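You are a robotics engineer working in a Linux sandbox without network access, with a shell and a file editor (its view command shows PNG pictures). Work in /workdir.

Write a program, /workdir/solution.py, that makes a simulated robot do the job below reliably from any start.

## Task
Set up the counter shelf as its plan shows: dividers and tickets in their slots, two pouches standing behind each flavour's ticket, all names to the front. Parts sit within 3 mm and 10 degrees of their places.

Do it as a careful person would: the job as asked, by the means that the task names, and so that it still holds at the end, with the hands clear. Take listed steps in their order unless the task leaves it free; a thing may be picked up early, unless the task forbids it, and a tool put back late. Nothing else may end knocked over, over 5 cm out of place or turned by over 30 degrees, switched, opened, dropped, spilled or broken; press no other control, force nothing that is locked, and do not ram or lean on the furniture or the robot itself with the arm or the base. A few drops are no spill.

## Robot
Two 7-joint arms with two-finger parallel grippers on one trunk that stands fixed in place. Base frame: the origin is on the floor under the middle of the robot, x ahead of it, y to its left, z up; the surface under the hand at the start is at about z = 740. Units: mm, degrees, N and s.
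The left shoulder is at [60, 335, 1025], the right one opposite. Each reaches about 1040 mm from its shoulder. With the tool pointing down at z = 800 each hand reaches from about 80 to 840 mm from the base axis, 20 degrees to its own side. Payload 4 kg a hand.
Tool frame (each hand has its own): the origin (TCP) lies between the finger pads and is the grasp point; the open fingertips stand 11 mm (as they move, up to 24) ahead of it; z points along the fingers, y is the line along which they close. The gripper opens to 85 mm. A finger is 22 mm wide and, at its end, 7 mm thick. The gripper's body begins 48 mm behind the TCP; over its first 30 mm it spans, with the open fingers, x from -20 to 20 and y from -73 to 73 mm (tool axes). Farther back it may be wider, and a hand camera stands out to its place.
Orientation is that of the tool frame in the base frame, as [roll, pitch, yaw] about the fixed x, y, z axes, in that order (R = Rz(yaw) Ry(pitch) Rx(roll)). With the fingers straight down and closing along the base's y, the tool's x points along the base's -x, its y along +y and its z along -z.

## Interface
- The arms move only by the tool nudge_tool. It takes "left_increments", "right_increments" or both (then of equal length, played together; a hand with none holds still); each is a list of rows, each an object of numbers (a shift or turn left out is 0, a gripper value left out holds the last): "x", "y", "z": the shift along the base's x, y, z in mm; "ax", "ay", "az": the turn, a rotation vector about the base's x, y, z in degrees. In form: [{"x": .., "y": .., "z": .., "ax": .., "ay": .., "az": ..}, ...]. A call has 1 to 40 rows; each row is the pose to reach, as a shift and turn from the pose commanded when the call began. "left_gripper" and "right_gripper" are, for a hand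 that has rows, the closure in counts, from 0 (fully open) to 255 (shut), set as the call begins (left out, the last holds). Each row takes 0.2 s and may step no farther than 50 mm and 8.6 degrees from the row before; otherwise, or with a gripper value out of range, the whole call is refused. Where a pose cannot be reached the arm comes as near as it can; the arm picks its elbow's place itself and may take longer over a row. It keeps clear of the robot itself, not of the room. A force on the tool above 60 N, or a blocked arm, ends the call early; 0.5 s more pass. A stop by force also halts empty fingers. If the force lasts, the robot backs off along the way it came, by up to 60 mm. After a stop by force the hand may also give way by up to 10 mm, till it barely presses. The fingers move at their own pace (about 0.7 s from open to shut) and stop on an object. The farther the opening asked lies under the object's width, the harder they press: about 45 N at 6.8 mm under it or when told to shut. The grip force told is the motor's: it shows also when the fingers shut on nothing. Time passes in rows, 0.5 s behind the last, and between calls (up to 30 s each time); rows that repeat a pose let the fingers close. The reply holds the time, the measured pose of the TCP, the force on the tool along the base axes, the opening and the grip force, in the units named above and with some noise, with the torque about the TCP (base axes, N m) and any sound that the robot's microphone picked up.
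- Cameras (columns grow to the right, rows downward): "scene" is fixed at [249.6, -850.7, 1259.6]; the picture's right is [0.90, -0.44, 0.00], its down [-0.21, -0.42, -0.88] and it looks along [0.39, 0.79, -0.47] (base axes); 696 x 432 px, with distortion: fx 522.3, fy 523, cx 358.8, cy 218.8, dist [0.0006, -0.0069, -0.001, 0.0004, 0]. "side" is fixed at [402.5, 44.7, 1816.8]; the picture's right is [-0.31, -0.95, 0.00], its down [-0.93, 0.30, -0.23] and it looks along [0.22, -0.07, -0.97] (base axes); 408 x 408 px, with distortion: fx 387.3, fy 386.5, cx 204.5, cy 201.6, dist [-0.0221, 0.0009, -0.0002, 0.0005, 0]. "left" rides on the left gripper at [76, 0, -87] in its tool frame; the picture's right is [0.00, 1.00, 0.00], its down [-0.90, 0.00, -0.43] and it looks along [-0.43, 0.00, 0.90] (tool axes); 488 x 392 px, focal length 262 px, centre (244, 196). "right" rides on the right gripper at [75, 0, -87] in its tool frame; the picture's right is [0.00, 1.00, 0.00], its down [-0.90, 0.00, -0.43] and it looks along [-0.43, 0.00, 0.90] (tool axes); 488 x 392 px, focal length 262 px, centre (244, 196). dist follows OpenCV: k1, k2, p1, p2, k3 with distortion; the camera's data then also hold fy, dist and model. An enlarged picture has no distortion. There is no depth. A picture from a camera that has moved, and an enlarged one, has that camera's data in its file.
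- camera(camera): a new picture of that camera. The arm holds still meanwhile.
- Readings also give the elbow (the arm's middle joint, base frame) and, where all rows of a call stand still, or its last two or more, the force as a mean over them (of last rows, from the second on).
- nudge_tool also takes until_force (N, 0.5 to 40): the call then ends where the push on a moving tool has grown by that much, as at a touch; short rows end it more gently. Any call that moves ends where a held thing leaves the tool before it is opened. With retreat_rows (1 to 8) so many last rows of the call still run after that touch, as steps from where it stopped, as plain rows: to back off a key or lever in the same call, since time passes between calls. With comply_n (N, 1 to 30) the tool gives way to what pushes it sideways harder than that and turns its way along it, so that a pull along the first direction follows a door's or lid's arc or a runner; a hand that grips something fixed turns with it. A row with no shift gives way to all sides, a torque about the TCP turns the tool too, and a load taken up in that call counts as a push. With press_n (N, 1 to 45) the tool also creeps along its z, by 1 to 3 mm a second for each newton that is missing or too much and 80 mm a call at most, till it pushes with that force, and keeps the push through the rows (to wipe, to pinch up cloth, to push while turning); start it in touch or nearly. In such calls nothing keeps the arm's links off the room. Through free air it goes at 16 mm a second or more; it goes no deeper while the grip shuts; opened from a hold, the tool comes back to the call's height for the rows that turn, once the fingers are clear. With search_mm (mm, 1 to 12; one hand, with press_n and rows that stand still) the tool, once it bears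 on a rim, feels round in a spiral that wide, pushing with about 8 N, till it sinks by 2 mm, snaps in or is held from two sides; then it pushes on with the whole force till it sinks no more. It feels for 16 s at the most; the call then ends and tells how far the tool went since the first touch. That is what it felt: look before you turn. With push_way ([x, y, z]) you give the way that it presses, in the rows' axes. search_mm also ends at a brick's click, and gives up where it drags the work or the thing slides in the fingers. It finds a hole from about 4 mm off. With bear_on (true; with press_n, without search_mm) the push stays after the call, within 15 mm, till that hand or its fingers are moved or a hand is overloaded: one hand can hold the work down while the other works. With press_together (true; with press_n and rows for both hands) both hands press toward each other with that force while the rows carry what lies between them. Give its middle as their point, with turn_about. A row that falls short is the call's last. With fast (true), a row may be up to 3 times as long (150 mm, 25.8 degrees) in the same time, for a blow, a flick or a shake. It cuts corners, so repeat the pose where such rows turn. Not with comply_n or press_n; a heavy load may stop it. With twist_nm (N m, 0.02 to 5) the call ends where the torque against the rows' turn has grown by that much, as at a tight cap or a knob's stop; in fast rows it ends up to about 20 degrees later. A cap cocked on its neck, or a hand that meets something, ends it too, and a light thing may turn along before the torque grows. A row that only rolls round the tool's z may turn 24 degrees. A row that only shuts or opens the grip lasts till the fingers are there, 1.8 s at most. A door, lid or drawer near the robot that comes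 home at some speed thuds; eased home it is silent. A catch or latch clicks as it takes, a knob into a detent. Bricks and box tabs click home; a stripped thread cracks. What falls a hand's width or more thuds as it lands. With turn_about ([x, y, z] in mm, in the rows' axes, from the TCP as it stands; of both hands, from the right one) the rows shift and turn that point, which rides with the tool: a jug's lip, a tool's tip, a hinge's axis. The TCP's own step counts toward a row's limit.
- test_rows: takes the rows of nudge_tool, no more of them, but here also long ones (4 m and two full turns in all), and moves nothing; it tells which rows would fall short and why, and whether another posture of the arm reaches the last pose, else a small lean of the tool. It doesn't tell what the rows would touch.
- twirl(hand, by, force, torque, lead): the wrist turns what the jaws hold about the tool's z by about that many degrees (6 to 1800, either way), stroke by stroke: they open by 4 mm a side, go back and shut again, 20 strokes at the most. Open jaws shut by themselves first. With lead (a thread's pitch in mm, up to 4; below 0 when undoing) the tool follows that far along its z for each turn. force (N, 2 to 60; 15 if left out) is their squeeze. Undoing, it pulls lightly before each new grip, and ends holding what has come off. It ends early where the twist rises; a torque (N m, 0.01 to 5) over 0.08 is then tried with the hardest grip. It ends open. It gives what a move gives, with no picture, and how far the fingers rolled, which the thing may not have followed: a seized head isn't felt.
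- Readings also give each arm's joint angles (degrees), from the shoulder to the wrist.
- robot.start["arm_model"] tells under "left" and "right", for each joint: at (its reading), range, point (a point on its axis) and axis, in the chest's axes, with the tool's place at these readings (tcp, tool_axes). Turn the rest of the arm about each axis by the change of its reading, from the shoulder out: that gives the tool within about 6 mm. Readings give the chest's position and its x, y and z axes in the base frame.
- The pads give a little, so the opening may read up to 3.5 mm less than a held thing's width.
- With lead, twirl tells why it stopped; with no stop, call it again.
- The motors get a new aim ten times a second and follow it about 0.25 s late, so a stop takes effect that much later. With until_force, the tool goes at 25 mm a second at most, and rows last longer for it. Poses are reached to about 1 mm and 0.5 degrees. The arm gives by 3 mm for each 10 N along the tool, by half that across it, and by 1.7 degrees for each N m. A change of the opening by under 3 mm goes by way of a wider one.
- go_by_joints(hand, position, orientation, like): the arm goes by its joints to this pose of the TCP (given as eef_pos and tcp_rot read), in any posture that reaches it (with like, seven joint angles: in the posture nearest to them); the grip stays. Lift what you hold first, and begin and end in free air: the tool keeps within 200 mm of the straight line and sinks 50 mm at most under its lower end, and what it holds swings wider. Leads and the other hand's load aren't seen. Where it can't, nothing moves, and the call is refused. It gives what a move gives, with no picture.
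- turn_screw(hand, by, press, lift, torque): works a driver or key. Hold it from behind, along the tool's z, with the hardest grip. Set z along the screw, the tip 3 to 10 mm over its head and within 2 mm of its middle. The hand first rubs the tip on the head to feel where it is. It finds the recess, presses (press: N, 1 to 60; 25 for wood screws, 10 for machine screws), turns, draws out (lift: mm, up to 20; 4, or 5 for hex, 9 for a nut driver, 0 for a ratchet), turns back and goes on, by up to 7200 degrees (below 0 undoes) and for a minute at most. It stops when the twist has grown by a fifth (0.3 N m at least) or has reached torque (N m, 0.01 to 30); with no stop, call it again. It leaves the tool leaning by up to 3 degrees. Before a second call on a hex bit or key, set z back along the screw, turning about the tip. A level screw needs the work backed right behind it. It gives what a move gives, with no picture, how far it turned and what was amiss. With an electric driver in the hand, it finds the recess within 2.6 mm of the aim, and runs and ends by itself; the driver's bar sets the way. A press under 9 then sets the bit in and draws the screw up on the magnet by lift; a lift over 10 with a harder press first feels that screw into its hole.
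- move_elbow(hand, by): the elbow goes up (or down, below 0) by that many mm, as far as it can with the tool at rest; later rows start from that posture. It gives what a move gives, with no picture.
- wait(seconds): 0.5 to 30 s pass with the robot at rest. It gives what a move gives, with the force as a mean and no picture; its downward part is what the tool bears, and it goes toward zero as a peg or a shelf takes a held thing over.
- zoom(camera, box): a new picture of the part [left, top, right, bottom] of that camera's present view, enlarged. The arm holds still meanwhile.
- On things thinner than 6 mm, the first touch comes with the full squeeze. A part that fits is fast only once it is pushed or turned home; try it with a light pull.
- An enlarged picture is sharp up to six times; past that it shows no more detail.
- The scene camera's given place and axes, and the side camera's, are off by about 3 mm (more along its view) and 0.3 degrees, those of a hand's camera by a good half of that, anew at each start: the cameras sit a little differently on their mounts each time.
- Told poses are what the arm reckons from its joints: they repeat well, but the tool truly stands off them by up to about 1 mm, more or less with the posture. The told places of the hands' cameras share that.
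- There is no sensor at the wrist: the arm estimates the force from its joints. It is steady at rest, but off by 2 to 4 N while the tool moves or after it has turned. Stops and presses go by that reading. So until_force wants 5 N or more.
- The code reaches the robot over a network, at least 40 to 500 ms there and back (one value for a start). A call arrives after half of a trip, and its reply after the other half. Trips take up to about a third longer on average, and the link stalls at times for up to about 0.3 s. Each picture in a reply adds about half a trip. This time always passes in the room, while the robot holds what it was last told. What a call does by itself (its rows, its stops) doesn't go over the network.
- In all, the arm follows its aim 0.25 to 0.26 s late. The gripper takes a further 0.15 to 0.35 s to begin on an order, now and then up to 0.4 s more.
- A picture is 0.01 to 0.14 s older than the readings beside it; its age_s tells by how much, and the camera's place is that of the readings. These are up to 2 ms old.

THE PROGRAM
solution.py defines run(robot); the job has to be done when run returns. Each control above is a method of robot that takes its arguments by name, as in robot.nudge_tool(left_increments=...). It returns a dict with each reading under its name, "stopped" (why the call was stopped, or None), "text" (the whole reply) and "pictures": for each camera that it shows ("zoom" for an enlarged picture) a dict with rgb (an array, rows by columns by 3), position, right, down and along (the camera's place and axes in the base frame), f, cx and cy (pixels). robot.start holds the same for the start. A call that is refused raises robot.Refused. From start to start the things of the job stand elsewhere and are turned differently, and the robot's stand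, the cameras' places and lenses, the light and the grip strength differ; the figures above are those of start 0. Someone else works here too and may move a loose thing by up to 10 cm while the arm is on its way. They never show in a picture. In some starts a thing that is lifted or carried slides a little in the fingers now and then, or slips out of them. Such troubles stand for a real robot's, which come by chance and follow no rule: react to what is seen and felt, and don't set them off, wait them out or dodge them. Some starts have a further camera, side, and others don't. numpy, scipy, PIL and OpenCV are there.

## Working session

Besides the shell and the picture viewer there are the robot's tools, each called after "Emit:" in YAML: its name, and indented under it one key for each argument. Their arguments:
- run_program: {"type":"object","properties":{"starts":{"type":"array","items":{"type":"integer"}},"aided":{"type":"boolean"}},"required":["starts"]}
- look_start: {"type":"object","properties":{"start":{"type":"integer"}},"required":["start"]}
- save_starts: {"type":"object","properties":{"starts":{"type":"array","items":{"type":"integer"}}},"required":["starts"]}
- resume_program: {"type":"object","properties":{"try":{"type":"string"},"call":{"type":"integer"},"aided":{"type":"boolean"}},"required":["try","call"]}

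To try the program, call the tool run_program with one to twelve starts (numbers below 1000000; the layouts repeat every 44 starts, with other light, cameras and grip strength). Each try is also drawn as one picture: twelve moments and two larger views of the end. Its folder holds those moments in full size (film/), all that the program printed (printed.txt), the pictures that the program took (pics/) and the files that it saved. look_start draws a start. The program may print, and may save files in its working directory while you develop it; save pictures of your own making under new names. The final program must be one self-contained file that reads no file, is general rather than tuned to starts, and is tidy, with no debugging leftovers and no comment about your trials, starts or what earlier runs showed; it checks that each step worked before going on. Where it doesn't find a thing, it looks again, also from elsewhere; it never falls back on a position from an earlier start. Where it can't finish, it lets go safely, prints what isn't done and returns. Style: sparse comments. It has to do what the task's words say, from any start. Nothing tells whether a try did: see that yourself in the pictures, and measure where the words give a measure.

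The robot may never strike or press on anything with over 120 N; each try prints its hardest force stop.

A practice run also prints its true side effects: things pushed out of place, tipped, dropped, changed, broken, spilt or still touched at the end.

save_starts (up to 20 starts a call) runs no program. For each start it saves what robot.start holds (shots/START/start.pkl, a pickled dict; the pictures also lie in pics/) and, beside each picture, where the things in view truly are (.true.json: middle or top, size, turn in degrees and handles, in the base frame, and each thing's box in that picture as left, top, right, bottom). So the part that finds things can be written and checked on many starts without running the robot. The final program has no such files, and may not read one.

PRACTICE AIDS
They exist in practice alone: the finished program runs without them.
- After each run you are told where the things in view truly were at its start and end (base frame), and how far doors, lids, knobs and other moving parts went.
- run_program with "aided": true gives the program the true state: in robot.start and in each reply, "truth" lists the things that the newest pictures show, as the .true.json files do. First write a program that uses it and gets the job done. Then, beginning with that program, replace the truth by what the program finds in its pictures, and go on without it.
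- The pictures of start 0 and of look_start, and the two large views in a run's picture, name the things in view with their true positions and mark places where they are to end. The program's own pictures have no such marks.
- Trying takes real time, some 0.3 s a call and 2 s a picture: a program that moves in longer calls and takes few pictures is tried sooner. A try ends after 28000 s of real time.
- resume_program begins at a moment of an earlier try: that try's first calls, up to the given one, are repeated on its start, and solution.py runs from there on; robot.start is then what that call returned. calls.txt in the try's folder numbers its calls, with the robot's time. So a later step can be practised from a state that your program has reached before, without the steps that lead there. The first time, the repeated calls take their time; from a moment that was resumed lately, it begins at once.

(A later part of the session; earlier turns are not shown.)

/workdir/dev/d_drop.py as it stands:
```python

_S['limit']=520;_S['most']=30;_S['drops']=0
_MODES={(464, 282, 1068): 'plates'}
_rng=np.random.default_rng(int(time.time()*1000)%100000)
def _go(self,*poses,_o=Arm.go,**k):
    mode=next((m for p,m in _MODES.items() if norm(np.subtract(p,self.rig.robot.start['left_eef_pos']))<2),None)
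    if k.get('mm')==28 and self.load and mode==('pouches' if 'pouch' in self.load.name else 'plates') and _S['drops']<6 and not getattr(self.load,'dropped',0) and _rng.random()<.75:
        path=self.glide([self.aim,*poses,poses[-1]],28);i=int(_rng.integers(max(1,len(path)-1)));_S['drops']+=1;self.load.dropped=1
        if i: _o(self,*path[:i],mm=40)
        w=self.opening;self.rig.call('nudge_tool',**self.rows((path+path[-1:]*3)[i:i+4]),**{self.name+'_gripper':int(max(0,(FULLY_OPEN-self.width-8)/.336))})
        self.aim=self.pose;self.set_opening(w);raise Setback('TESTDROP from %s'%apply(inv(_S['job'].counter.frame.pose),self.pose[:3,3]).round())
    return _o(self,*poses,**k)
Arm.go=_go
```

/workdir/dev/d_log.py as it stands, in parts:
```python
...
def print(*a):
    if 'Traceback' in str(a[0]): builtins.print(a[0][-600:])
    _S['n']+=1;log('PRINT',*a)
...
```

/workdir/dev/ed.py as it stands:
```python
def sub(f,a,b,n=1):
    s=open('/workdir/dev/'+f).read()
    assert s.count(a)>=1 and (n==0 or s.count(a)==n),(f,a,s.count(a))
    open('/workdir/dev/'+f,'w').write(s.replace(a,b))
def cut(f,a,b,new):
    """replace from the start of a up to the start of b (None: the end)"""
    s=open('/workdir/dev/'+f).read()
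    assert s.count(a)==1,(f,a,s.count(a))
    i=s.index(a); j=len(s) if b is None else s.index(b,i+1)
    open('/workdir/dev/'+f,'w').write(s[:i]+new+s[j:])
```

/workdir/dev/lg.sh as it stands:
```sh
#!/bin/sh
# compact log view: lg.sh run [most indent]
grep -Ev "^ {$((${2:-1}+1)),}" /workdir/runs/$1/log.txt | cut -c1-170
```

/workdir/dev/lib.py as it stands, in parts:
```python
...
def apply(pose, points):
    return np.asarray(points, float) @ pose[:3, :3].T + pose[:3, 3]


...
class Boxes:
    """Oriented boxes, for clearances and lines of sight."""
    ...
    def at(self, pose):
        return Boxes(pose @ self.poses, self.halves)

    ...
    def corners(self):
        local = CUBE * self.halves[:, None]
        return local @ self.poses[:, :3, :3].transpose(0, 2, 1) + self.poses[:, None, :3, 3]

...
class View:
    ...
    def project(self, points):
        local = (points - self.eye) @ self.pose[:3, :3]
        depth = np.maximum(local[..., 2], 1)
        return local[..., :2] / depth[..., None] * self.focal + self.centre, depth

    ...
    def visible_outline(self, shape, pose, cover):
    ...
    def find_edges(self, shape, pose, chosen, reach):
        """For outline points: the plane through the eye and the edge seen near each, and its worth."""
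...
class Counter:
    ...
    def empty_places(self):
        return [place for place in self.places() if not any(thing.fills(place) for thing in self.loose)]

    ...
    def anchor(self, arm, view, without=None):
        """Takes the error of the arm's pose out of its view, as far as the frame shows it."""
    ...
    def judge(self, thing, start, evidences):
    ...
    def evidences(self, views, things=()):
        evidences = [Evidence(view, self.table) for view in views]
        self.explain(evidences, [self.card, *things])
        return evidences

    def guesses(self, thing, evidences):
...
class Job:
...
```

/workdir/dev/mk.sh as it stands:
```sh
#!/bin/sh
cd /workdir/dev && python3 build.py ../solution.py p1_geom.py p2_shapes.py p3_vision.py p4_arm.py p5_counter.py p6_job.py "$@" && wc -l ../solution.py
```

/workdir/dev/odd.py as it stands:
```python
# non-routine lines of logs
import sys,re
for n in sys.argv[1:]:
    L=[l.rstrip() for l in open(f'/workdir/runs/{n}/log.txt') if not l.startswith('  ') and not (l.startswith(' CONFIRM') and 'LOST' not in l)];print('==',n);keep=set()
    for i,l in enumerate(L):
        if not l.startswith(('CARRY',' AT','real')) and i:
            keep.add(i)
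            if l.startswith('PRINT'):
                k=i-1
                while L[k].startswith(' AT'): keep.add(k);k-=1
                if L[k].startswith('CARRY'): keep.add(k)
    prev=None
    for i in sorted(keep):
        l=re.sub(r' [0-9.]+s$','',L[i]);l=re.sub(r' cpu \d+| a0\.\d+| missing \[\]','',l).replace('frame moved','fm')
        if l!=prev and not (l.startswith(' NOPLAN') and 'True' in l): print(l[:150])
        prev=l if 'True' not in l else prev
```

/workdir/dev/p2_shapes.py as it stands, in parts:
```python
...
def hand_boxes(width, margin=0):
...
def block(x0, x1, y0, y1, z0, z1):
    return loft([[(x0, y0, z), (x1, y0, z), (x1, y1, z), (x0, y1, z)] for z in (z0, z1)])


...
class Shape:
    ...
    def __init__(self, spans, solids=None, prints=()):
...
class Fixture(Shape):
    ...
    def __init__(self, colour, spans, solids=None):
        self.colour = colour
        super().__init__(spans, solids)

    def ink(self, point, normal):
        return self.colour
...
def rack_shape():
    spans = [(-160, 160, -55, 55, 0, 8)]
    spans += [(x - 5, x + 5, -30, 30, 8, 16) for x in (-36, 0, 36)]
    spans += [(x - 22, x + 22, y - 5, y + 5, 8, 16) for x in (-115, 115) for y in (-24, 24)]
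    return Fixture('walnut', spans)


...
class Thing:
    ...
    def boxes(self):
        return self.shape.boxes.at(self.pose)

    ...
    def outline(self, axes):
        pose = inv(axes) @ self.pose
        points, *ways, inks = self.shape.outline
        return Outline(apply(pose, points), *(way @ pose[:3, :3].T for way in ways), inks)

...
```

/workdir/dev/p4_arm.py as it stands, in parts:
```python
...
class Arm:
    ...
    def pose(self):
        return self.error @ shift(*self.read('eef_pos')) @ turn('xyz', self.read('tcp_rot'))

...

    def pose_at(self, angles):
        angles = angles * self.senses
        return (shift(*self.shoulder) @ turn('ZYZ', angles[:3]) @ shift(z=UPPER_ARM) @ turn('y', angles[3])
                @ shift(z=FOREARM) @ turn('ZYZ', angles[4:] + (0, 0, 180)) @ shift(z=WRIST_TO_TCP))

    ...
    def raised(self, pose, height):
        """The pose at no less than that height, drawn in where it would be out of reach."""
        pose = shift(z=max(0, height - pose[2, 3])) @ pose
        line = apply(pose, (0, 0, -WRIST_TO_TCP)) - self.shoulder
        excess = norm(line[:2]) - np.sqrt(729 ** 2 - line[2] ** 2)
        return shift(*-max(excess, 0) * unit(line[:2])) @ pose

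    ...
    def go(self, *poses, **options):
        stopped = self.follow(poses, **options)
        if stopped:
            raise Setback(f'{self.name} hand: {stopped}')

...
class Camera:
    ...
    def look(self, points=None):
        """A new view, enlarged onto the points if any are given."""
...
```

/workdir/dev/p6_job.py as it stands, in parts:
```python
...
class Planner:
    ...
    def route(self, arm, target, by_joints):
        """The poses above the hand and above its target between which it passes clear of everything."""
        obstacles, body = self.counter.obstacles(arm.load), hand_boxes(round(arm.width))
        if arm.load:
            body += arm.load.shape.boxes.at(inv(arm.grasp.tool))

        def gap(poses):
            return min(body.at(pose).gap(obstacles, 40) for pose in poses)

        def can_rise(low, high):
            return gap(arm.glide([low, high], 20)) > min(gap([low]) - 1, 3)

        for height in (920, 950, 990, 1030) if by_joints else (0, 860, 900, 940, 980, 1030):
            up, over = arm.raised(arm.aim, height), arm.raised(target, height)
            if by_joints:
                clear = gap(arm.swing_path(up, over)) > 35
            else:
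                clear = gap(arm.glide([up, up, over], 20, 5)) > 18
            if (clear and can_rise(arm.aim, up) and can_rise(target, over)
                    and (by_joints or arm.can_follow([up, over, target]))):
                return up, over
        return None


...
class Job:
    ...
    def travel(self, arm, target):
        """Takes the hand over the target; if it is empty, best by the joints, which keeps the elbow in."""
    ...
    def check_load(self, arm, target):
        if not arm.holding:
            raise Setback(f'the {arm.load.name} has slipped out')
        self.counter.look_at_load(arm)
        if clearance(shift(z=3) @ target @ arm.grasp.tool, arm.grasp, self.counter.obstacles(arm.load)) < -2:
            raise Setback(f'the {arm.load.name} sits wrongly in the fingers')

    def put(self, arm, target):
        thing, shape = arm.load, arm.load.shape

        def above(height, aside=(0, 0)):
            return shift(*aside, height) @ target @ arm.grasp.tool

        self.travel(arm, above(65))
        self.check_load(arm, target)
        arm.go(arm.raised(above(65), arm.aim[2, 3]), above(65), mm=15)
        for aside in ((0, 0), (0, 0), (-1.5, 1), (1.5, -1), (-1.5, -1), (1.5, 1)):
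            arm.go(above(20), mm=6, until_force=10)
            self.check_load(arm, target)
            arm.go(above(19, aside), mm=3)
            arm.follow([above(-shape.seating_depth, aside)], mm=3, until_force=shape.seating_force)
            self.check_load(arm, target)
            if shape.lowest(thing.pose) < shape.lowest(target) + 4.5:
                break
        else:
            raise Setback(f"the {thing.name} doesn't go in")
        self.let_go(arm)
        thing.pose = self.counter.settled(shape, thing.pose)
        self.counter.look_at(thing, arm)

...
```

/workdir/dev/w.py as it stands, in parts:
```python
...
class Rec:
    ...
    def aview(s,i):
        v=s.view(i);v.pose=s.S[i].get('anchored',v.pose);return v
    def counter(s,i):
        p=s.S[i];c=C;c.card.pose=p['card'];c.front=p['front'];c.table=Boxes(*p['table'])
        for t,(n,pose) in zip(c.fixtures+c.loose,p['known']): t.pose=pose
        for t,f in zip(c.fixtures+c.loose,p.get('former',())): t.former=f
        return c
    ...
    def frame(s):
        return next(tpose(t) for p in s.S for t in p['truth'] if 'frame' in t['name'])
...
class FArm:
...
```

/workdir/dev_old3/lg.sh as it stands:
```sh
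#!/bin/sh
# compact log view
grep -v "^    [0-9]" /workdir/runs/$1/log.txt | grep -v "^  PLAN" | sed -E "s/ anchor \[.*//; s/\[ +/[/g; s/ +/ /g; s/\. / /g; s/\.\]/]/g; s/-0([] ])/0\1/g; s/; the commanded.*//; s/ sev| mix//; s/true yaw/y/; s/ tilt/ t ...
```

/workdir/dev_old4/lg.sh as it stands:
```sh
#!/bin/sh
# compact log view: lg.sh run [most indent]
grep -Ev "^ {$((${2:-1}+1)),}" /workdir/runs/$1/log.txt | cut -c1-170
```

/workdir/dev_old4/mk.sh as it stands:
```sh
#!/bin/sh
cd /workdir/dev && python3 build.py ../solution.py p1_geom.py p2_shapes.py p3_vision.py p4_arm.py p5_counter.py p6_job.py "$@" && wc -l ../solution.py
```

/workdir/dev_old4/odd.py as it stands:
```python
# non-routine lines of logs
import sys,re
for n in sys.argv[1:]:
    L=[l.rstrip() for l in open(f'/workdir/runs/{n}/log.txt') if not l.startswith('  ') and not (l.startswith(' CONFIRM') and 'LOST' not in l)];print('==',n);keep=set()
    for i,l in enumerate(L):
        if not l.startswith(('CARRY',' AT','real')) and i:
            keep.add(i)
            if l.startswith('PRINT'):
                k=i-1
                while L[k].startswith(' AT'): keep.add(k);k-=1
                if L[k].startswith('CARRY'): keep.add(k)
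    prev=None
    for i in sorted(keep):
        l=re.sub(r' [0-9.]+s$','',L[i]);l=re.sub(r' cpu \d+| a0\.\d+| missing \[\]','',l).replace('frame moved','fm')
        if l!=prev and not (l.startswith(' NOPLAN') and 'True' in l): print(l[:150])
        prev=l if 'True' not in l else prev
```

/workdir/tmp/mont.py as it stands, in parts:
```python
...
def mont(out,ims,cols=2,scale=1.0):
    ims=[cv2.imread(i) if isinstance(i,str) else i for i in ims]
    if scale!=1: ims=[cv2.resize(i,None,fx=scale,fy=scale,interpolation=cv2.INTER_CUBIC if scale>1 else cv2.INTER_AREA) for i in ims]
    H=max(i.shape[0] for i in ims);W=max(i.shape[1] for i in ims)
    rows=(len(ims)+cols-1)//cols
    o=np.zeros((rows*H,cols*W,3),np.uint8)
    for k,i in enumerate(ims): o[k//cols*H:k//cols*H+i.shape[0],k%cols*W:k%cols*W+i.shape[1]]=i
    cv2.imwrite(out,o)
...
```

```bash
cd /workdir/dev; cp -r /workdir/dev /workdir/dev_old5; cat v.py; python3 - <<'E'
from ed import *
sub('p2_shapes.py','''        self.colour = colour
        super().__init__(spans, solids)
''','''        self.colour = colour
        super().__init__(spans, solids)
        self.vertices = self.boxes.corners()[0]
''')
E
./mk.sh; cat > t49.py <<'E'
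from w import *
R=Rec(sys.argv[1]);c=R.counter(int(sys.argv[2]));ims=[]
for i in map(int,sys.argv[3:]):
    v=R.aview(i);t=c.rack
    ch=v.visible_outline(t.shape,t.pose,c.boxes(t));pl,worth,grain=v.find_edges(t.shape,t.pose,ch,1.5)
    im=cv2.resize(np.clip(v.rgb*1.3,0,255).astype(np.uint8),None,fx=2,fy=2)
    px=v.project(apply(t.pose,t.shape.outline.points[ch]))[0]
    for p,w in zip(px,worth): cv2.circle(im,tuple(int(x) for x in p*2+.5),2,(255,0,0) if w<.12 else (255,255,0) if w<.3 else (0,255,0),-1)
    ims.append(im)
mont('/workdir/tmp/a.png',ims,2)
E
python3 t49.py 012_start3 34 12 18
```

```text
import subprocess,sys,json,glob,time
subprocess.run([sys.executable,'/workdir/dev/build.py','lib.py','p1_geom.py','p2_shapes.py','p3_vision.py','p4_arm.py','p5_counter.py','p6_job.py'],check=True)
from u import *
from lib import *
np.set_printoptions(precision=2,suppress=True,linewidth=170)
def camT(p):
    T=shift(*p['position']);T[:3,:3]=Rotation.from_matrix(np.c_[p['right'],p['down'],p['along']]).as_matrix();return T
def tpose(t):
    c=shift(*t['centre'])@turn('z',t['yaw']+(90 if 'divider' in t['name'] else 0))
    if t['tilt']>45: c=c@turn('x',t['tilt']*np.sign(t['yaw']))
    c=c@shift(z=-t['size'][2]/2)
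    if 'frame' in t['name']: c[2,3]=740
    return c
def draw(v,items,cover=Boxes(),sc=1,im=None):
    if im is None: im=cv2.resize(np.clip(v.rgb[...,::-1]*1.15,0,255).astype('u1'),None,fx=sc,fy=sc,interpolation=cv2.INTER_CUBIC)
    for sh,T,col in items:
        ch=v.visible_outline(sh,T,cover)
        for u in (v.project(apply(T,sh.outline.points[ch]))[0]+.5)*sc-.5: cv2.circle(im,tuple((u*16).round().astype(int)),14,col,-1,cv2.LINE_AA,4)
    return im
def gain_of(p): return WOOD/np.median(p['rgb'][:90].reshape(-1,3),0).astype('f')
def tname(t): return t['name'].replace('small ','').replace('row ','').replace('counter shelf ','')
class Run:
    def __init__(s,name):
        s.name=name;s.start,s.S=load(name); s.gain={}
        for i,p in enumerate(s.S):
            if p['f']<263 and p['cam'] not in s.gain: s.gain[p['cam']]=balance(cv2.imdecode(p['png'],1).astype('f'))
        s.things=s.start.get('truth') or []
        s.frame=tpose(s.things[0]) if s.things else None
    def view(s,i):
        p=dict(s.S[i]);p['rgb']=cv2.imdecode(p['png'],1);v=View(p,p['pose'].copy(),s.gain[p['cam']],Boxes(*p['boxes']));v.p=p;v.index=i;return v
    def truth(s,i): return [Thing(tname(t),C.shapes.get(tname(t),C.frame.shape),tpose(t)) for t in s.S[i]['truth']]
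C=Counter()
def rect(v,T,ra,rb,s,gain=1.3,grid=10):
    """picture resampled on the x-z plane of T (z up)"""
    A,B=np.meshgrid(np.arange(ra[0],ra[1],1/s),np.arange(rb[1],rb[0],-1/s))
    im=np.clip(v.sample(v.project(apply(T,np.stack([A,0*A,B],-1)))[0])[...,::-1]*gain,0,255).astype('u1').copy()
    xs=range(-(-ra[0]//grid)*grid,ra[1],grid);zs=range(-(-rb[0]//grid)*grid,rb[1],grid)
    for x in xs:
        cv2.putText(im,str(x),(int((x-ra[0])*s)-8,12),0,.38,(0,255,255))
        for z in zs: cv2.drawMarker(im,(int((x-ra[0])*s),int((rb[1]-z)*s)),(0,0,255),0,5)
    for z in zs: cv2.putText(im,str(z),(0,int((rb[1]-z)*s)+4),0,.38,(0,255,255))
    return im
1812 ../solution.py
```

View /workdir/tmp/a.png

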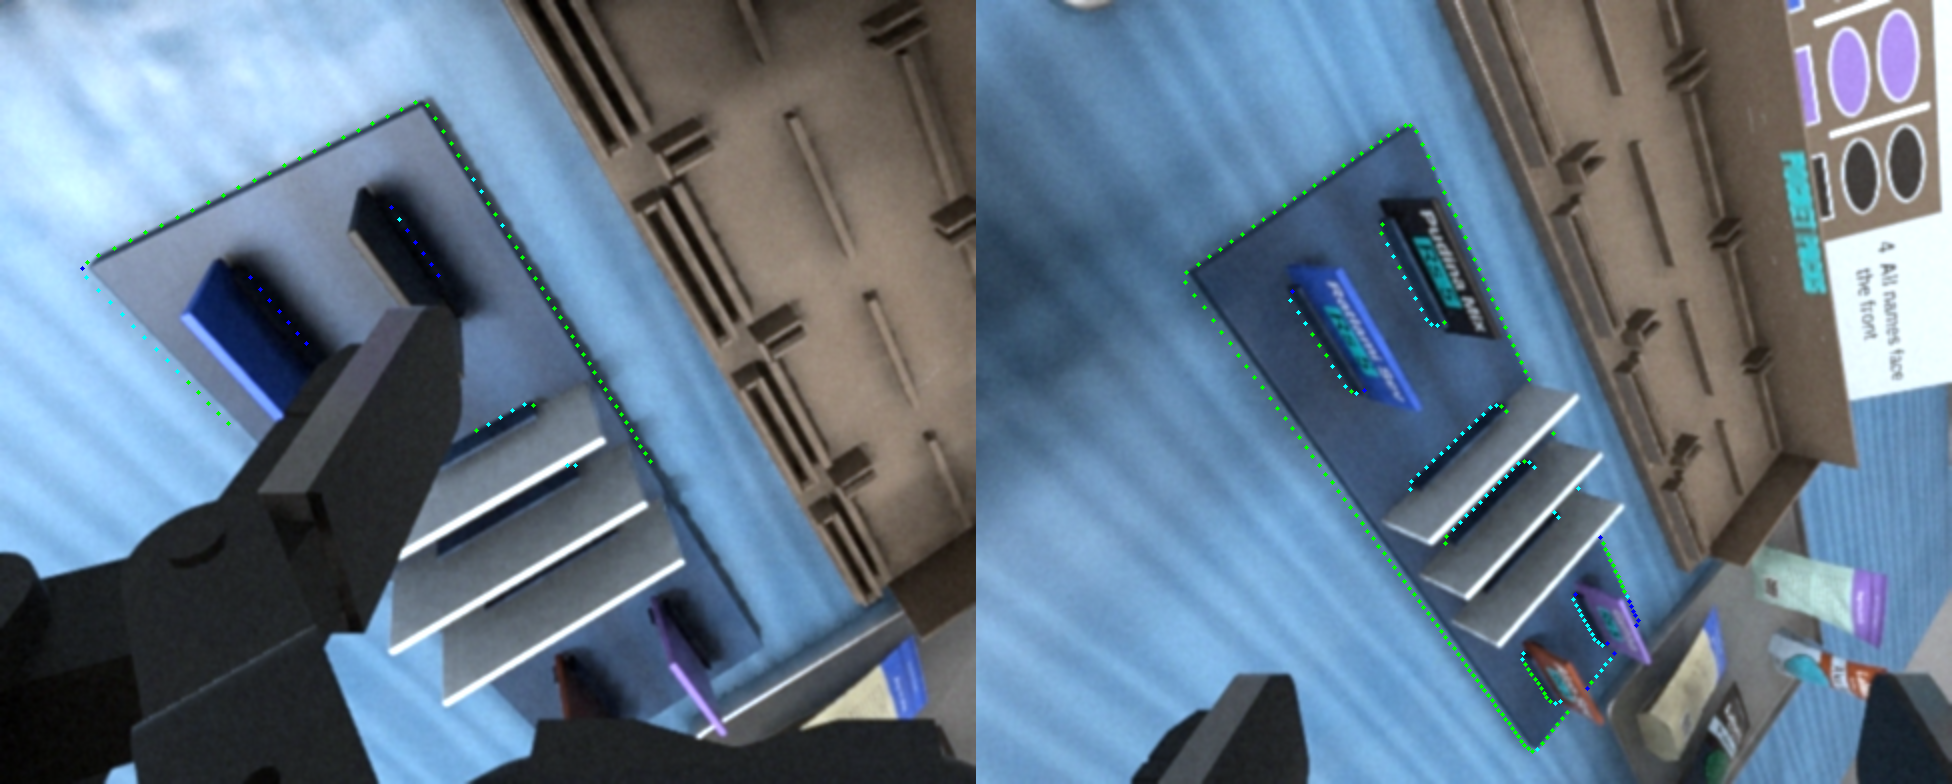

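```bash
cd /workdir/dev; python3 - <<'E'
from ed import *
sub('p2_shapes.py',"return Fixture('walnut', spans)","return Fixture('walnut', spans, [block(*spans[0])])")
sub('p6_job.py','''        self.travel(arm, above(65))
        self.check_load(arm, target)
        arm.go(arm.raised(above(65), arm.aim[2, 3]), above(65), mm=15)
        for aside in ((0, 0), (0, 0), (-1.5, 1), (1.5, -1), (-1.5, -1), (1.5, 1)):
            arm.go(above(20), mm=6, until_force=10)
''','''        self.travel(arm, above(65))
        self.check_load(arm, target)
        body, obstacles = arm.body(), self.counter.obstacles(thing)
        berth = max(((0, 0), (-3, 0)), key=lambda aside: body.at(above(25, aside)).gap(obstacles, 3))
        arm.go(arm.raised(above(65, berth), arm.aim[2, 3]), above(65, berth), mm=15)
        for aside in ((0, 0), (0, 0), (-1.5, 1), (1.5, -1), (-1.5, -1), (1.5, 1)):
            arm.go(above(20, berth), mm=6, until_force=10)
''')
sub('p6_job.py','''        obstacles, body = self.counter.obstacles(arm.load), hand_boxes(round(arm.width))
        if arm.load:
            body += arm.load.shape.boxes.at(inv(arm.grasp.tool))
''','''        body, obstacles = arm.body(), self.counter.obstacles(arm.load)
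''')
sub('p4_arm.py','''    def pose_at(self''','''    def body(self):
        """The hand and its load, in the tool's frame."""
        load = self.load.shape.boxes.at(inv(self.grasp.tool)) if self.load else Boxes()
        return hand_boxes(round(self.width)) + load

    def pose_at(self''')
E
grep -h "SURVEY" ../runs/012_start{3,6,4}/log.txt | head -20
cat > t50.py <<'E'
from w import *
for a in sys.argv[1:]:
    n,*I=a.split(':');R=Rec(n);I=list(map(int,I));i=I[0];c=R.counter(i)
    def av(k): a=FArm(R,k);return c.anchor(a,a.look())
    V=[av(k) for k in range(*I) if R.S[k]['f']>263];ev=c.evidences(V,[c.frame])
    for t in c.fixtures[1:3]:
        S=sorted((c.judge(t,s,ev) for s in c.guesses(t,ev)),key=lambda s:-s.merit)
        print(n,t.name,[(apply(inv(c.frame.pose),s.pose[:3,3]).round(),round(s.merit,2)) for s in S])
E
python3 t50.py 012_start3:8:32 012_start6:8:32 012_start2:8:32
```

```text
SURVEY 4-34 t96 cpu 110 frame moved 3.3 missing []
SURVEY 46-64 t240 cpu 20 frame moved 0.2 missing []
SURVEY 112-142 t538 cpu 40 frame moved 0.4 missing []
SURVEY 146-164 t646 cpu 20 frame moved 0.4 missing []
SURVEY 168-198 t770 cpu 33 frame moved 0.5 missing []
SURVEY 210-240 t950 cpu 35 frame moved 0.4 missing []
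SURVEY 244-274 t1098 cpu 35 frame moved 0.2 missing []
SURVEY 490-532 t2259 cpu 50 frame moved 0.4 missing [pudina pouch]
SURVEY 532-574 t2406 cpu 48 frame moved 0.5 missing [pudina pouch]
SURVEY 574-616 t2554 cpu 50 frame moved 0.1 missing [pudina pouch]
SURVEY 616-658 t2719 cpu 53 frame moved 0.4 missing [pudina pouch]
SURVEY 4-34 t101 cpu 108 frame moved 3.7 missing []
SURVEY 150-168 t686 cpu 17 frame moved 0.4 missing []
SURVEY 216-246 t974 cpu 28 frame moved 0.5 missing []
SURVEY 296-314 t1256 cpu 15 frame moved 0.2 missing []
SURVEY 374-416 t1686 cpu 51 frame moved 0.6 missing [pudina pouch]
SURVEY 416-458 t1834 cpu 47 frame moved 0.5 missing [pudina pouch]
SURVEY 458-500 t1994 cpu 51 frame moved 0.3 missing [pudina pouch]
SURVEY 500-542 t2142 cpu 48 frame moved 0.3 missing [pudina pouch]
SURVEY 4-34 t99 cpu 104 frame moved 2.8 missing []
012_start3 rack [(array([  16., -164.,   -0.]), np.float64(0.76)), (array([  90., -167.,   -0.]), np.float64(0.42))]
012_start3 tray [(array([-326.,  -69.,    0.]), np.float64(0.93)), (array([319., -56.,   0.]), np.float64(0.9))]
012_start6 rack [(array([  15., -156.,   -0.]), np.float64(0.82)), (array([  89., -156.,   -0.]), np.float64(0.49))]
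012_start6 tray [(array([325., -62.,   0.]), np.float64(0.94)), (array([323., -50.,   0.]), np.float64(0.23))]
012_start2 rack [(array([   1., -151.,   -0.]), np.float64(0.79)), (array([  58., -150.,   -0.]), np.float64(0.52))]
012_start2 tray [(array([324., -90.,   0.]), np.float64(0.94)), (array([-325.,  -70.,    0.]), np.float64(0.91))]
```

```bash
cd /workdir/dev; cat d_only.py; python3 mkdrop.py 1100 ; cat > d_only.py <<'E'
Job.due=lambda self,patient=True:[p for p in self.counter.empty_places() if 'pouch' in p.name or p.name=='divider' and not self.carries]
E
./mk.sh d_log.py d_drop.py d_only.py
```

```text
Counter.places=lambda self,_o=Counter.places:[p for p in _o(self) if 'pouch' in p.name]
1957 ../solution.py
```

Emit:
run_program:
  starts: [6,10,11]
  aided: true

```text
start 6: the program ran to its end; ended at 810 s after 435 calls; force stops 0; side effects: none; picture: runs/014_start6/film.png
truly, at the start (base frame, mm): counter shelf frame middle [648.0, 80.0, 777.0], turned -90.0 degrees; row divider middle [490.0, 102.0, 766.0], turned -90.0 degrees; row divider middle [490.0, 66.0, 766.0], turned -90.0 degrees; row divider middle [490.0, 30.0, 766.0], turned -90.0 degrees; aloo sev ticket middle [466.0, -49.0, 766.0], turned -90.0 degrees; small aloo sev pouch middle [529.0, 461.0, 755.0], turned -86.0 degrees; small aloo sev pouch middle [650.0, -300.0, 796.0], turned -85.0 degrees; ratlami sev ticket middle [466.0, 181.0, 766.0], turned -90.0 degrees; small ratlami sev pouch middle [538.0, -194.0, 755.0], turned 82.0 degrees; small ratlami sev pouch middle [648.0, 354.0, 797.0], turned -100.0 degrees; gathiya ticket middle [514.0, -49.0, 766.0], turned -90.0 degrees; small gathiya pouch middle [529.0, 351.0, 754.0], turned 87.0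 degrees; small gathiya pouch middle [656.0, -199.0, 796.0], turned 79.0 degrees; pudina mix ticket middle [514.0, 181.0, 766.0], turned -90.0 degrees; small pudina mix pouch middle [533.0, -290.0, 755.0], turned -90.0 degrees; small pudina mix pouch middle [648.0, 456.0, 796.0], turned 96.0 degrees
truly, at the end (base frame, mm): counter shelf frame middle [648.0, 80.0, 777.0], turned -90.0 degrees; row divider middle [490.0, 102.0, 766.0], turned -90.0 degrees; row divider middle [490.0, 66.0, 766.0], turned -90.0 degrees; row divider middle [658.0, 170.0, 772.0], turned -90.0 degrees; aloo sev ticket middle [466.0, -49.0, 766.0], turned -90.0 degrees; small aloo sev pouch middle [629.0, 214.0, 806.0], turned -91.0 degrees; small aloo sev pouch middle [678.0, 214.0, 806.0], turned -91.0 degrees; ratlami sev ticket middle [466.0, 181.0, 766.0], turned -90.0 degrees; small ratlami sev pouch middle [629.0, 124.0, 807.0], turned -90.0 degrees; small ratlami sev pouch middle [677.0, 123.0, 807.0], turned -92.0 degrees; gathiya ticket middle [514.0, -49.0, 766.0], turned -90.0 degrees; small gathiya pouch middle [529.0, 351.0, 754.0], turned 87.0 degrees; small gathiya pouch middle [677.0, 35.0, 806.0], turned -92.0 degrees; pudina mix ticket middle [514.0, 181.0, 766.0], turned -90.0 degrees; small pudina mix pouch middle [533.0, -290.0, 755.0], turned -90.0 degrees; small pudina mix pouch middle [675.0, -54.0, 806.0], turned -90.0 degrees
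VERDICT worst 292.6 8 bad: divider

start 10: the program ran to its end; ended at 799 s after 425 calls; force stops 0; side effects: none; picture: runs/014_start10/film.png
truly, at the start (base frame, mm): counter shelf frame middle [748.0, -20.0, 777.0], turned -90.0 degrees; row divider middle [596.0, 16.0, 766.0], turned -90.0 degrees; row divider middle [596.0, -20.0, 766.0], turned -90.0 degrees; row divider middle [596.0, -56.0, 766.0], turned -90.0 degrees; aloo sev ticket middle [572.0, -135.0, 766.0], turned -90.0 degrees; small aloo sev pouch middle [629.0, 362.0, 755.0], turned -86.0 degrees; small aloo sev pouch middle [739.0, -413.0, 796.0], turned -83.0 degrees; ratlami sev ticket middle [572.0, 95.0, 766.0], turned -90.0 degrees; small ratlami sev pouch middle [624.0, -310.0, 755.0], turned 84.0 degrees; small ratlami sev pouch middle [748.0, 254.0, 797.0], turned -100.0 degrees; gathiya ticket middle [620.0, -135.0, 766.0], turned -90.0 degrees; small gathiya pouch middle [629.0, 251.0, 754.0], turned 87.0 degrees; small gathiya pouch middle [742.0, -311.0, 796.0], turned 81.0 degrees; pudina mix ticket middle [620.0, 95.0, 766.0], turned -90.0 degrees; small pudina mix pouch middle [622.0, -407.0, 755.0], turned -88.0 degrees; small pudina mix pouch middle [765.0, 349.0, 796.0], turned 117.0 degrees
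truly, at the end (base frame, mm): counter shelf frame middle [748.0, -20.0, 777.0], turned -90.0 degrees; row divider middle [596.0, 16.0, 766.0], turned -90.0 degrees; row divider middle [757.0, 70.0, 772.0], turned -90.0 degrees; row divider middle [596.0, -56.0, 766.0], turned -90.0 degrees; aloo sev ticket middle [572.0, -135.0, 766.0], turned -90.0 degrees; small aloo sev pouch middle [728.0, 117.0, 806.0], turned -91.0 degrees; small aloo sev pouch middle [775.0, 116.0, 806.0], turned -89.0 degrees; ratlami sev ticket middle [572.0, 95.0, 766.0], turned -90.0 degrees; small ratlami sev pouch middle [598.0, -291.0, 760.0], turned 123.0 degrees; small ratlami sev pouch middle [776.0, 25.0, 807.0], turned -90.0 degrees; gathiya ticket middle [620.0, -135.0, 766.0], turned -90.0 degrees; small gathiya pouch middle [629.0, 251.0, 754.0], turned 87.0 degrees; small gathiya pouch middle [776.0, -64.0, 806.0], turned -90.0 degrees; pudina mix ticket middle [620.0, 95.0, 766.0], turned -90.0 degrees; small pudina mix pouch middle [622.0, -407.0, 755.0], turned -88.0 degrees; small pudina mix pouch middle [776.0, -154.0, 806.0], turned -91.0 degrees
VERDICT worst 277.4 9 bad: divider

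start 11: the program ran to its end; ended at 776 s after 458 calls; force stops 0; side effects: none; picture: runs/014_start11/film.png
truly, at the start (base frame, mm): counter shelf frame middle [742.0, 75.0, 777.0], turned -91.0 degrees; row divider middle [591.0, 92.0, 766.0], turned -91.0 degrees; row divider middle [590.0, 56.0, 766.0], turned -91.0 degrees; row divider middle [590.0, 20.0, 766.0], turned -91.0 degrees; aloo sev ticket middle [564.0, -59.0, 766.0], turned -91.0 degrees; small aloo sev pouch middle [629.0, 461.0, 755.0], turned -86.0 degrees; small aloo sev pouch middle [744.0, -293.0, 796.0], turned -84.0 degrees; ratlami sev ticket middle [568.0, 171.0, 766.0], turned -91.0 degrees; small ratlami sev pouch middle [630.0, -189.0, 755.0], turned 83.0 degrees; small ratlami sev pouch middle [748.0, 354.0, 797.0], turned -100.0 degrees; gathiya ticket middle [612.0, -59.0, 766.0], turned -91.0 degrees; small gathiya pouch middle [629.0, 351.0, 754.0], turned 87.0 degrees; small gathiya pouch middle [747.0, -191.0, 796.0], turned 80.0 degrees; pudina mix ticket middle [616.0, 171.0, 766.0], turned -91.0 degrees; small pudina mix pouch middle [626.0, -286.0, 755.0], turned -89.0 degrees; small pudina mix pouch middle [735.0, 450.0, 796.0], turned 129.0 degrees
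truly, at the end (base frame, mm): counter shelf frame middle [742.0, 75.0, 777.0], turned -91.0 degrees; row divider middle [591.0, 92.0, 766.0], turned -91.0 degrees; row divider middle [590.0, 56.0, 766.0], turned -91.0 degrees; row divider middle [753.0, 164.0, 772.0], turned -91.0 degrees; aloo sev ticket middle [564.0, -59.0, 766.0], turned -91.0 degrees; small aloo sev pouch middle [724.0, 210.0, 806.0], turned -91.0 degrees; small aloo sev pouch middle [772.0, 209.0, 806.0], turned -94.0 degrees; ratlami sev ticket middle [568.0, 171.0, 766.0], turned -91.0 degrees; small ratlami sev pouch middle [458.0, -83.0, 793.0], turned 31.0 degrees; small ratlami sev pouch middle [771.0, 118.0, 807.0], turned -91.0 degrees; gathiya ticket middle [612.0, -59.0, 766.0], turned -91.0 degrees; small gathiya pouch middle [629.0, 351.0, 754.0], turned 87.0 degrees; small gathiya pouch middle [769.0, 29.0, 806.0], turned -92.0 degrees; pudina mix ticket middle [616.0, 171.0, 766.0], turned -91.0 degrees; small pudina mix pouch middle [626.0, -286.0, 755.0], turned -89.0 degrees; small pudina mix pouch middle [767.0, -60.0, 806.0], turned -92.0 degrees
VERDICT worst 297.3 9 bad: divider
```

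```bash
cd /workdir/dev; python3 odd.py 014_start6 014_start10 014_start11; ./lg.sh 014_start11 2 | grep -v "FIND\|  PLAN\|  FRAME" | head -64; tail -qn1 ../runs/014*/log.txt
```

```text
== 014_start6
ABORT
VERDICT worst 292.6 8 bad: divider
== 014_start10
CARRY gathiya pouch r w68 [0 -17 -98] to [-77 -282 52] $4.6
 AT 78 [291.7 -5.5 56.3] ERR [0.7 0.5 0.3] y81 t0/0 e0.76 c0.55 o0.1
PRINT right hand: row 9: the held thing left the tool
 FIND 86+24 gathiya pouch [-75.4 -284.4 52.2] ERR [0.6 1.6 0.2] y15 t0/0 e0.72 c0.65 a1.83 o0.1
SURVEY 84-110 t419 fm 0.6
CARRY ratlami pouch r w64 [0 -98 -17] to [83 -282 52] $8.9
 AT 170 [291 -121.2 16.7] up [0 99 -14] ERR [1 2.8 1.7] y84 t98/98 e0.56 c0.69 o0.1
PRINT right hand: row 7: the held thing left the tool
 FIND 176+24 ratlami pouch [272.4 -149.9 20.2] up [17 98 -13] ERR [1.4 0.1 0.2] y123 t97/98 e0.70 c0.70 a1.93 o0.2
SURVEY 174-200 t783 fm 0.4
ABORT
VERDICT worst 277.4 9 bad: divider
== 014_start11
CARRY ratlami pouch r w64 [0 -98 -17] to [162 -280 52] $10.1
 AT 162 [265.6 -107.6 16.7] up [0 99 -14] ERR [-0.3 -0.2 1.7] y83 t98/98 e0.75 c0.85 o0.1
PRINT right hand: row 5: the held thing left the tool
 FIND 168+24 ratlami pouch [234.9 -119.1 16.7] up [0 99 -14] ERR [-1.2 -0.2 -1.3] y109 t95/98 e0.62 c0.74 a2.28 o0.2
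SURVEY 166-192 t714 fm 0.5
ABORT
VERDICT worst 297.3 9 bad: divider
SURVEY 4-30 t78 cpu 55 frame moved 2.4 missing []
CARRY divider l w3 [17 0 -98] to [-90 9 32] $0.7
 AT 30 [57.2 -151.6 26] ERR [-0.4 -0.6 0] y-91 t0/0 e0.94 c0.87 a0.31 o0.0
  LOAD 32 [-90.6 8.5 135] ERR [-0.4 0.1 2] y-91 t0/0 change [0.1 -0.3 -2.2 0.1 -0.1 -0.4] anchor [-0.2 0.7 -0.1]
  LOAD 34 [-89.8 6 51.8] ERR [-0.7 -0.4 1.8] y-91 t0/0 change [-0.1 -0.1 0.2 0 0 -0.1] anchor [-0.1 0.6 0.1]
  LOAD 36 [-90 10.1 31.5] ERR [-0.9 0.6 -0.5] y-91 t0/0 change [0.6 0.1 2.6 0 -0.5 0.1] anchor [-0.1 0.8 0.1]
 AT 38 [-90.1 9.2 32] ERR [-0.9 -0.2 0] y-91 t0/0 e0.82 c0.24 a0.34 o0.0
CARRY aloo pouch r w68 [0 17 -98] to [-88 -284 52] $3.9
 AT 42 [368 7.2 56.3] ERR [0.1 -1.2 0.3] y-84 t0/0 e0.55 c0.38 a0.30 o0.1
  LOAD 44 [-89.1 -284 199.4] up [0 2 100] ERR [-0.1 1.6 -0.6] y-33 t1/1 change [-0.5 -0.2 -0.2 -0.1 0.8 1.7] anchor [0.4 0.3 0.1]
  LOAD 46 [-88.7 -283.8 72.1] ERR [-0.7 1.7 -0.9] y-31 t1/0 change [0.2 -0.2 0.1 0.2 0.2 0.7] anchor [0.6 0.5 0.1]
  LOAD 48 [-87.9 -283.6 51.8] up [0 -2 100] ERR [0.2 2 -1.2] y-31 t1/1 change [0.1 -0.1 0 -0.1 -0.7 0.6] anchor [0.7 0.5 0.1]
 AT 50 [-88.1 -283.6 52.3] ERR [-1.1 1 0.3] y-31 t0/0 e0.68 c0.63 a0.39 o0.1
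CARRY aloo pouch l w68 [0 26 -97] to [-135 29 66] $0.5
 AT 54 [-87.4 -283.4 52.3] ERR [-0.4 1.2 0.3] y-31 t0/0 e0.75 c0.58 a0.40 o0.1
  LOAD 56 [-136.7 29.5 130.6] ERR [-1.1 1.8 -0.4] y-91 t0/1 change [-0.6 0 0.1 0.1 -0.8 0] anchor [1.5 0.8 -0.3]
  LOAD 58 [-135 27.5 85.8] up [0 -3 100] ERR [0.5 1.9 -1.2] y-91 t0/2 change [-0.1 0 0.1 0 -1.4 0.2] anchor [1.9 0.6 -0.4]
  LOAD 60 [-135.2 28.4 65.4] ERR [0.3 0.8 -1.6] y-91 t1/1 change [0.4 0 0.2 0 -0.5 0.1] anchor [1.4 0.5 -0.2]
 AT 62 [-135 28 66.3] ERR [-0.5 0.3 0.3] y-94 t0/0 e0.63 c0.33 a0.27 o0.0
CARRY ratlami pouch l w68 [0 34 -94] to [-45 29 66] $1.4
 AT 66 [-279.5 3.2 56.3] ERR [-0.4 2.1 -0.7] y-100 t0/0 e0.65 c0.36 a0.26 o0.1
  LOAD 68 [-45.5 28.1 199.3] ERR [0 -0.2 0.3] y-92 t0/1 change [-0.4 -0.1 -0.4 0.4 -0.2 0.6] anchor [0 0.7 0.1]
  LOAD 70 [-45.5 28.9 86.2] ERR [-1 -0.4 0.2] y-91 t1/0 change [0.4 -0.1 -0.3 0.2 0.2 0.3] anchor [-0.3 0.9 0]
  LOAD 72 [-44.8 28.8 67.4] ERR [-1.3 0.5 0.4] y-91 t1/1 change [0.4 0 -0.2 0.2 -0.1 0.3] anchor [-0.4 0.9 0.1]
 AT 74 [-44.6 28.3 66.3] ERR [-1.1 0 -0.7] y-91 t0/0 e0.71 c0.40 a0.32 o0.0
CARRY gathiya pouch r w68 [0 -17 -98] to [-88 -284 52] $4.9
 AT 78 [265.6 8.8 56.3] ERR [-0.3 -0.9 0.3] y80 t0/0 e0.50 c0.46 a0.37 o0.1
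  LOAD 80 [-90.7 -284.1 158.4] up [3 -2 100] ERR [-0.6 1.5 -0.6] y164 t0/2 change [-0.1 -0.1 0.9 0.4 1.4 5.8] anchor [0.5 0.6 0.1]
  LOAD 82 [-88.7 -284.1 72.1] ERR [-0.6 1.5 -0.9] y170 t2/0 change [0.1 -0.1 -0.2 0 -0.1 0.3] anchor [0.6 0.7 0.1]
  LOAD 84 [-88.2 -284.1 52.3] ERR [-0.2 1.5 -0.7] y170 t2/0 change [0.1 -0.1 -0.1 0.1 0 0.3] anchor [0.6 0.7 0.1]
 AT 86 [-87.3 -283.5 52.3] ERR [-0.2 1 0.3] y170 t0/0 e0.83 c0.63 a0.43 o0.1
CARRY gathiya pouch l w68 [0 42 -91] to [45 29 66] $1.4
 AT 90 [-87.3 -283.5 52.3] ERR [-0.3 1.1 0.3] y170 t0/0 e0.77 c0.77 a0.41 o0.1
  LOAD 92 [44.4 26.7 199.5] ERR [-0.1 0 -0.5] y-92 t0/1 change [-0.5 0 0 -0.2 -0.5 0] anchor [-0.2 0.6 0]
  LOAD 94 [45 28.7 86.3] ERR [-0.5 -0.1 0.3] y-91 t0/0 change [-0.2 0 0.1 -0.1 -0.1 0.1] anchor [0 0.5 0.2]
  LOAD 96 [45.1 29.3 66.2] ERR [0.6 0.5 0.2] y-91 t1/0 change [0.1 0 0 -0.1 -0.1 0.1] anchor [-0.3 0.4 0.2]
 AT 98 [45.5 28.1 66.3] ERR [0 0.3 0.3] y-92 t0/0 e0.74 c0.47 a0.29 o0.0
CARRY pudina pouch l w68 [0 -9 -100] to [72 -282 52] $4.9
 AT 102 [-374.5 -12.3 56.3] ERR [0.3 1.2 0.3] y129 t0/0 e0.69 c0.65 a0.49 o0.1
  LOAD 104 [72.1 -281.7 118.9] up [0 -2 100] ERR [-0.9 1.1 -0.1] y30 t1/1 change [-0.5 -0.1 -0.1 0.2 0.6 0.4] anchor [0 0 0]
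  LOAD 106 [71.8 -281.6 71.8] ERR [-1.2 1.2 -0.2] y30 t1/1 change [0.3 0.1 0.1 -0.2 0.4 0] anchor [0 0 0]
  LOAD 108 [71.8 -282 52.5] ERR [-1.2 0.8 0.5] y30 t1/0 change [-0.2 0 0 -0.1 0 0.1] anchor [0 0 0]
 AT 110 [71.5 -282.4 52.3] ERR [-1.4 0.3 0.3] y31 t0/0 e0.71 c0.19 a0.43 o0.1
CARRY pudina pouch r w68 [0 42 -91] to [135 29 66] $1.4
 AT 114 [72 -282.4 52.3] ERR [-1 0.4 0.3] y31 t0/0 e0.56 c0.61 a0.38 o0.1
  LOAD 116 [134.5 28.5 130.6] up [-1 -2 100] ERR [1 1.1 -0.4] y-91 t0/1 change [-0.7 -0.1 0.2 0.3 -1.4 0.8] anchor [0.9 -0.2 0]
  LOAD 118 [135.2 28.3 85.6] ERR [1.6 1 -0.4] y-90 t1/0 change [-0.5 0 0.1 0.1 0 0.1] anchor [1 -0.3 0.1]
  LOAD 120 [134.7 29.1 65.4] ERR [1.2 0.7 -0.6] y-90 t1/0 change [-0.3 0 0 0 0.4 -0.2] anchor [1 -0.2 0]
 AT 122 [134.4 28.6 66.3] ERR [-0.1 1.2 0.3] y-92 t0/0 e0.61 c0.23 a0.29 o0.0
CARRY aloo pouch l w64 [0 98 -17] to [-88 -344 12] up [0 -99 -14] $9.5
 AT 126 [-384 -117.4 15.8] up [0 -99 -14] ERR [0 2.3 0.8] y-86 t98/98 e0.76 c0.55 a0.59 o0.1
  LOAD 128 [-87.5 -343.8 105.3] up [-1 -99 -16] ERR [-1.5 0.7 1.3] y-151 t98/99 change [0 -0.1 -0.2 0.3 -0.9 -0.8] anchor [0 0 0]
  LOAD 130 [-87.7 -344.1 32.3] up [0 -99 -14] ERR [-0.7 1.4 1.3] y-151 t97/98 change [0.2 0.3 -0.1 0.1 -0.2 0.4] anchor [0 0 0]
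  LOAD 132 [-87 -344 12.2] up [0 -99 -15] ERR [-1 1.5 1.2] y-151 t98/98 change [0.3 0 -0.1 0.2 -0.6 -0.2] anchor [0 0 0]
 AT 134 [-87.1 -344.1 11.8] up [0 -99 -14] ERR [-1.1 0.5 0.8] y-151 t98/98 e0.85 c0.57 a0.66 o0.1
CARRY aloo pouch r w65 [0 91 -42] to [-135 -20 66] $2.8
 AT 138 [-87.7 -343.7 11.8] up [0 -99 -14] ERR [-1.7 0.8 0.8] y-151 t98/98 e0.83 c0.61 a0.62 o0.1
  LOAD 140 [-135.4 -22.2 152.2] up [1 -4 100] ERR [0.3 -0.8 -0.8] y-92 t0/2 change [1.6 0 -3.2 1.1 -2.3 -1.3] anchor [0 0 0]
  LOAD 142 [-135 -20 86.5] ERR [0.7 -1.7 -0.5] y-93 t2/0 change [0.4 -0.1 0.2 0.1 0.2 0.2] anchor [0 0 0]
  LOAD 144 [-135.4 -19.3 66.4] ERR [0.3 -0.9 -0.6] y-93 t2/0 change [0.1 -0.2 0.1 0.1 0.3 0.2] anchor [0 0 0]
 AT 146 [-136.5 -18.2 66.3] ERR [-0.7 -0.8 0.3] y-91 t0/0 e0.83 c0.18 a0.52 o0.0
CARRY aloo pouch l w68 [0 17 -98] to [-135 -20 66] $0.4
 AT 150 [-136.4 -17.4 66.3] ERR [-0.7 0 0.3] y-91 t0/0 e0.71 c0.34 a0.30 o0.0
  LOAD 152 [-136.5 -19.7 158.5] ERR [-0.8 0.7 -0.5] y-91 t0/0 change [0 -0.1 0.2 0.2 0.2 0.3] anchor [-0.2 0.9 0]
real 1190 cpu 216 robot 783 pics 200 carries 12 prints 2 surveys 3
real 1159 cpu 210 robot 771 pics 204 carries 14 prints 1 surveys 2
real 1137 cpu 193 robot 804 pics 186 carries 14 prints 0 surveys 1
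```

```bash
cd /workdir/runs; for r in 014_start10 014_start11; do grep -B7 "PRINT" $r/log.txt | cut -c1-210; done
```

```text
    333.9 r n {until_force: 12} [741.4 -312.6 836.4] q [3 54 1 60 2 56 -12] E 401 -320 F [1 0 2] w 79.3 0.1
    335.7 r n {right_gripper: 72} [741.5 -312.2 837.3] q [3 54 1 60 2 56 -12] E 401 -319 F [2 0 1] w 67.6 36.7
    337.6 r n {until_force: 15} [740.9 -312.2 861.2] q [3 53 1 58 2 59 -12] E 395 -320 F [-1 0 0] w 67.6 36.3
    342.6 r n [464.7 57.6 899.6] q [58 44 18 71 -3 69 -104] E 219 -86 F [-2 -1 0] w 67.6 36.9
  LOAD 80 [-77 -281.7 118.7] up [0 -2 100] ERR [-1 0.3 -0.3] y30 t0/1 change [0.1 0 -0.1 0.3 0.9 -0.6] anchor [0 0 0]
    345.2 r n [464.8 57.7 898.6] q [57 44 18 71 -4 69 -103] E 223 -88 F [-2 -1 1] w 67.6 37.1
    348.3 r n {until_force: 10} [465.3 57.6 853.4] q [57 46 17 74 -4 63 -103] E 231 -75 F [1 1 -3] w 61.1 0.0 row 9: the held thing left the tool
PRINT right hand: row 9: the held thing left the tool
--
    706.9 r n [646.6 -314.5 828] q [1 64 2 41 -3 93 -5] E 440 -328 F [-2 2 0] w 75.9 0.1
 AT 170 [291 -121.2 16.7] up [0 99 -14] ERR [1 2.8 1.7] y84 t98/98 e0.56 c0.69 a0.60 o0.1
    709.7 r n [642.1 -313.1 804.4] q [1 65 2 44 -3 88 -5] E 441 -328 F [-3 3 -1] w 75.9 0.1
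    712.0 r n {until_force: 12} [631.6 -312.5 771.4] q [1 65 1 50 -3 83 -5] E 443 -327 F [2 -1 0] w 75.9 0.1
    714.4 r n {right_gripper: 83} [631.7 -312.6 771.7] q [1 65 1 50 -3 83 -5] E 442 -327 F [2 -1 0] w 64.0 40.9
    716.3 r n {until_force: 15} [631.8 -312.7 796.5] q [1 64 1 49 -3 85 -5] E 437 -328 F [-1 0 -3] w 64.0 41.1
    718.5 r n [613.2 -286.8 859.6] q [8 52 5 61 0 80 -16] E 389 -287 F [-1 2 0] w 57.7 0.2 heard: thud row 7: the held thing left the tool
PRINT right hand: row 7: the held thing left the tool
    639.4 r n [650.7 -190.4 828.1] q [10 68 0 34 -5 96 -16] E 444 -265 F [0 1 0] w 75.2 0.2
 AT 162 [265.6 -107.6 16.7] up [0 99 -14] ERR [-0.3 -0.2 1.7] y83 t98/98 e0.75 c0.85 a0.60 o0.1
    641.9 r n [644 -190 805] q [10 67 0 39 -5 91 -16] E 443 -264 F [-1 2 0] w 75.2 0.1
    644.1 r n {until_force: 12} [633.5 -188.9 771.2] q [11 68 0 44 -5 85 -16] E 444 -263 F [0 0 0] w 75.2 0.0
    646.0 r n {right_gripper: 83} [633.3 -188.4 771.6] q [11 68 0 44 -5 85 -16] E 444 -261 F [0 0 -1] w 64.4 22.0
    647.9 r n {until_force: 15} [633.8 -188.8 795.7] q [11 66 0 43 -5 88 -16] E 439 -262 F [0 0 0] w 64.4 21.6
    649.6 r n [629 -182.9 861.4] q [13 60 0 43 -4 92 -19] E 418 -255 F [0 1 1] w 57.0 0.1 row 5: the held thing left the tool
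PRINT right hand: row 5: the held thing left the tool
```

```bash
cd /workdir/dev; python3 mkdrop.py 6000 plates:14,15,20 pouches:16,17,21; ./mk.sh d_log.py d_drop.py
```

```text
1956 ../solution.py
```

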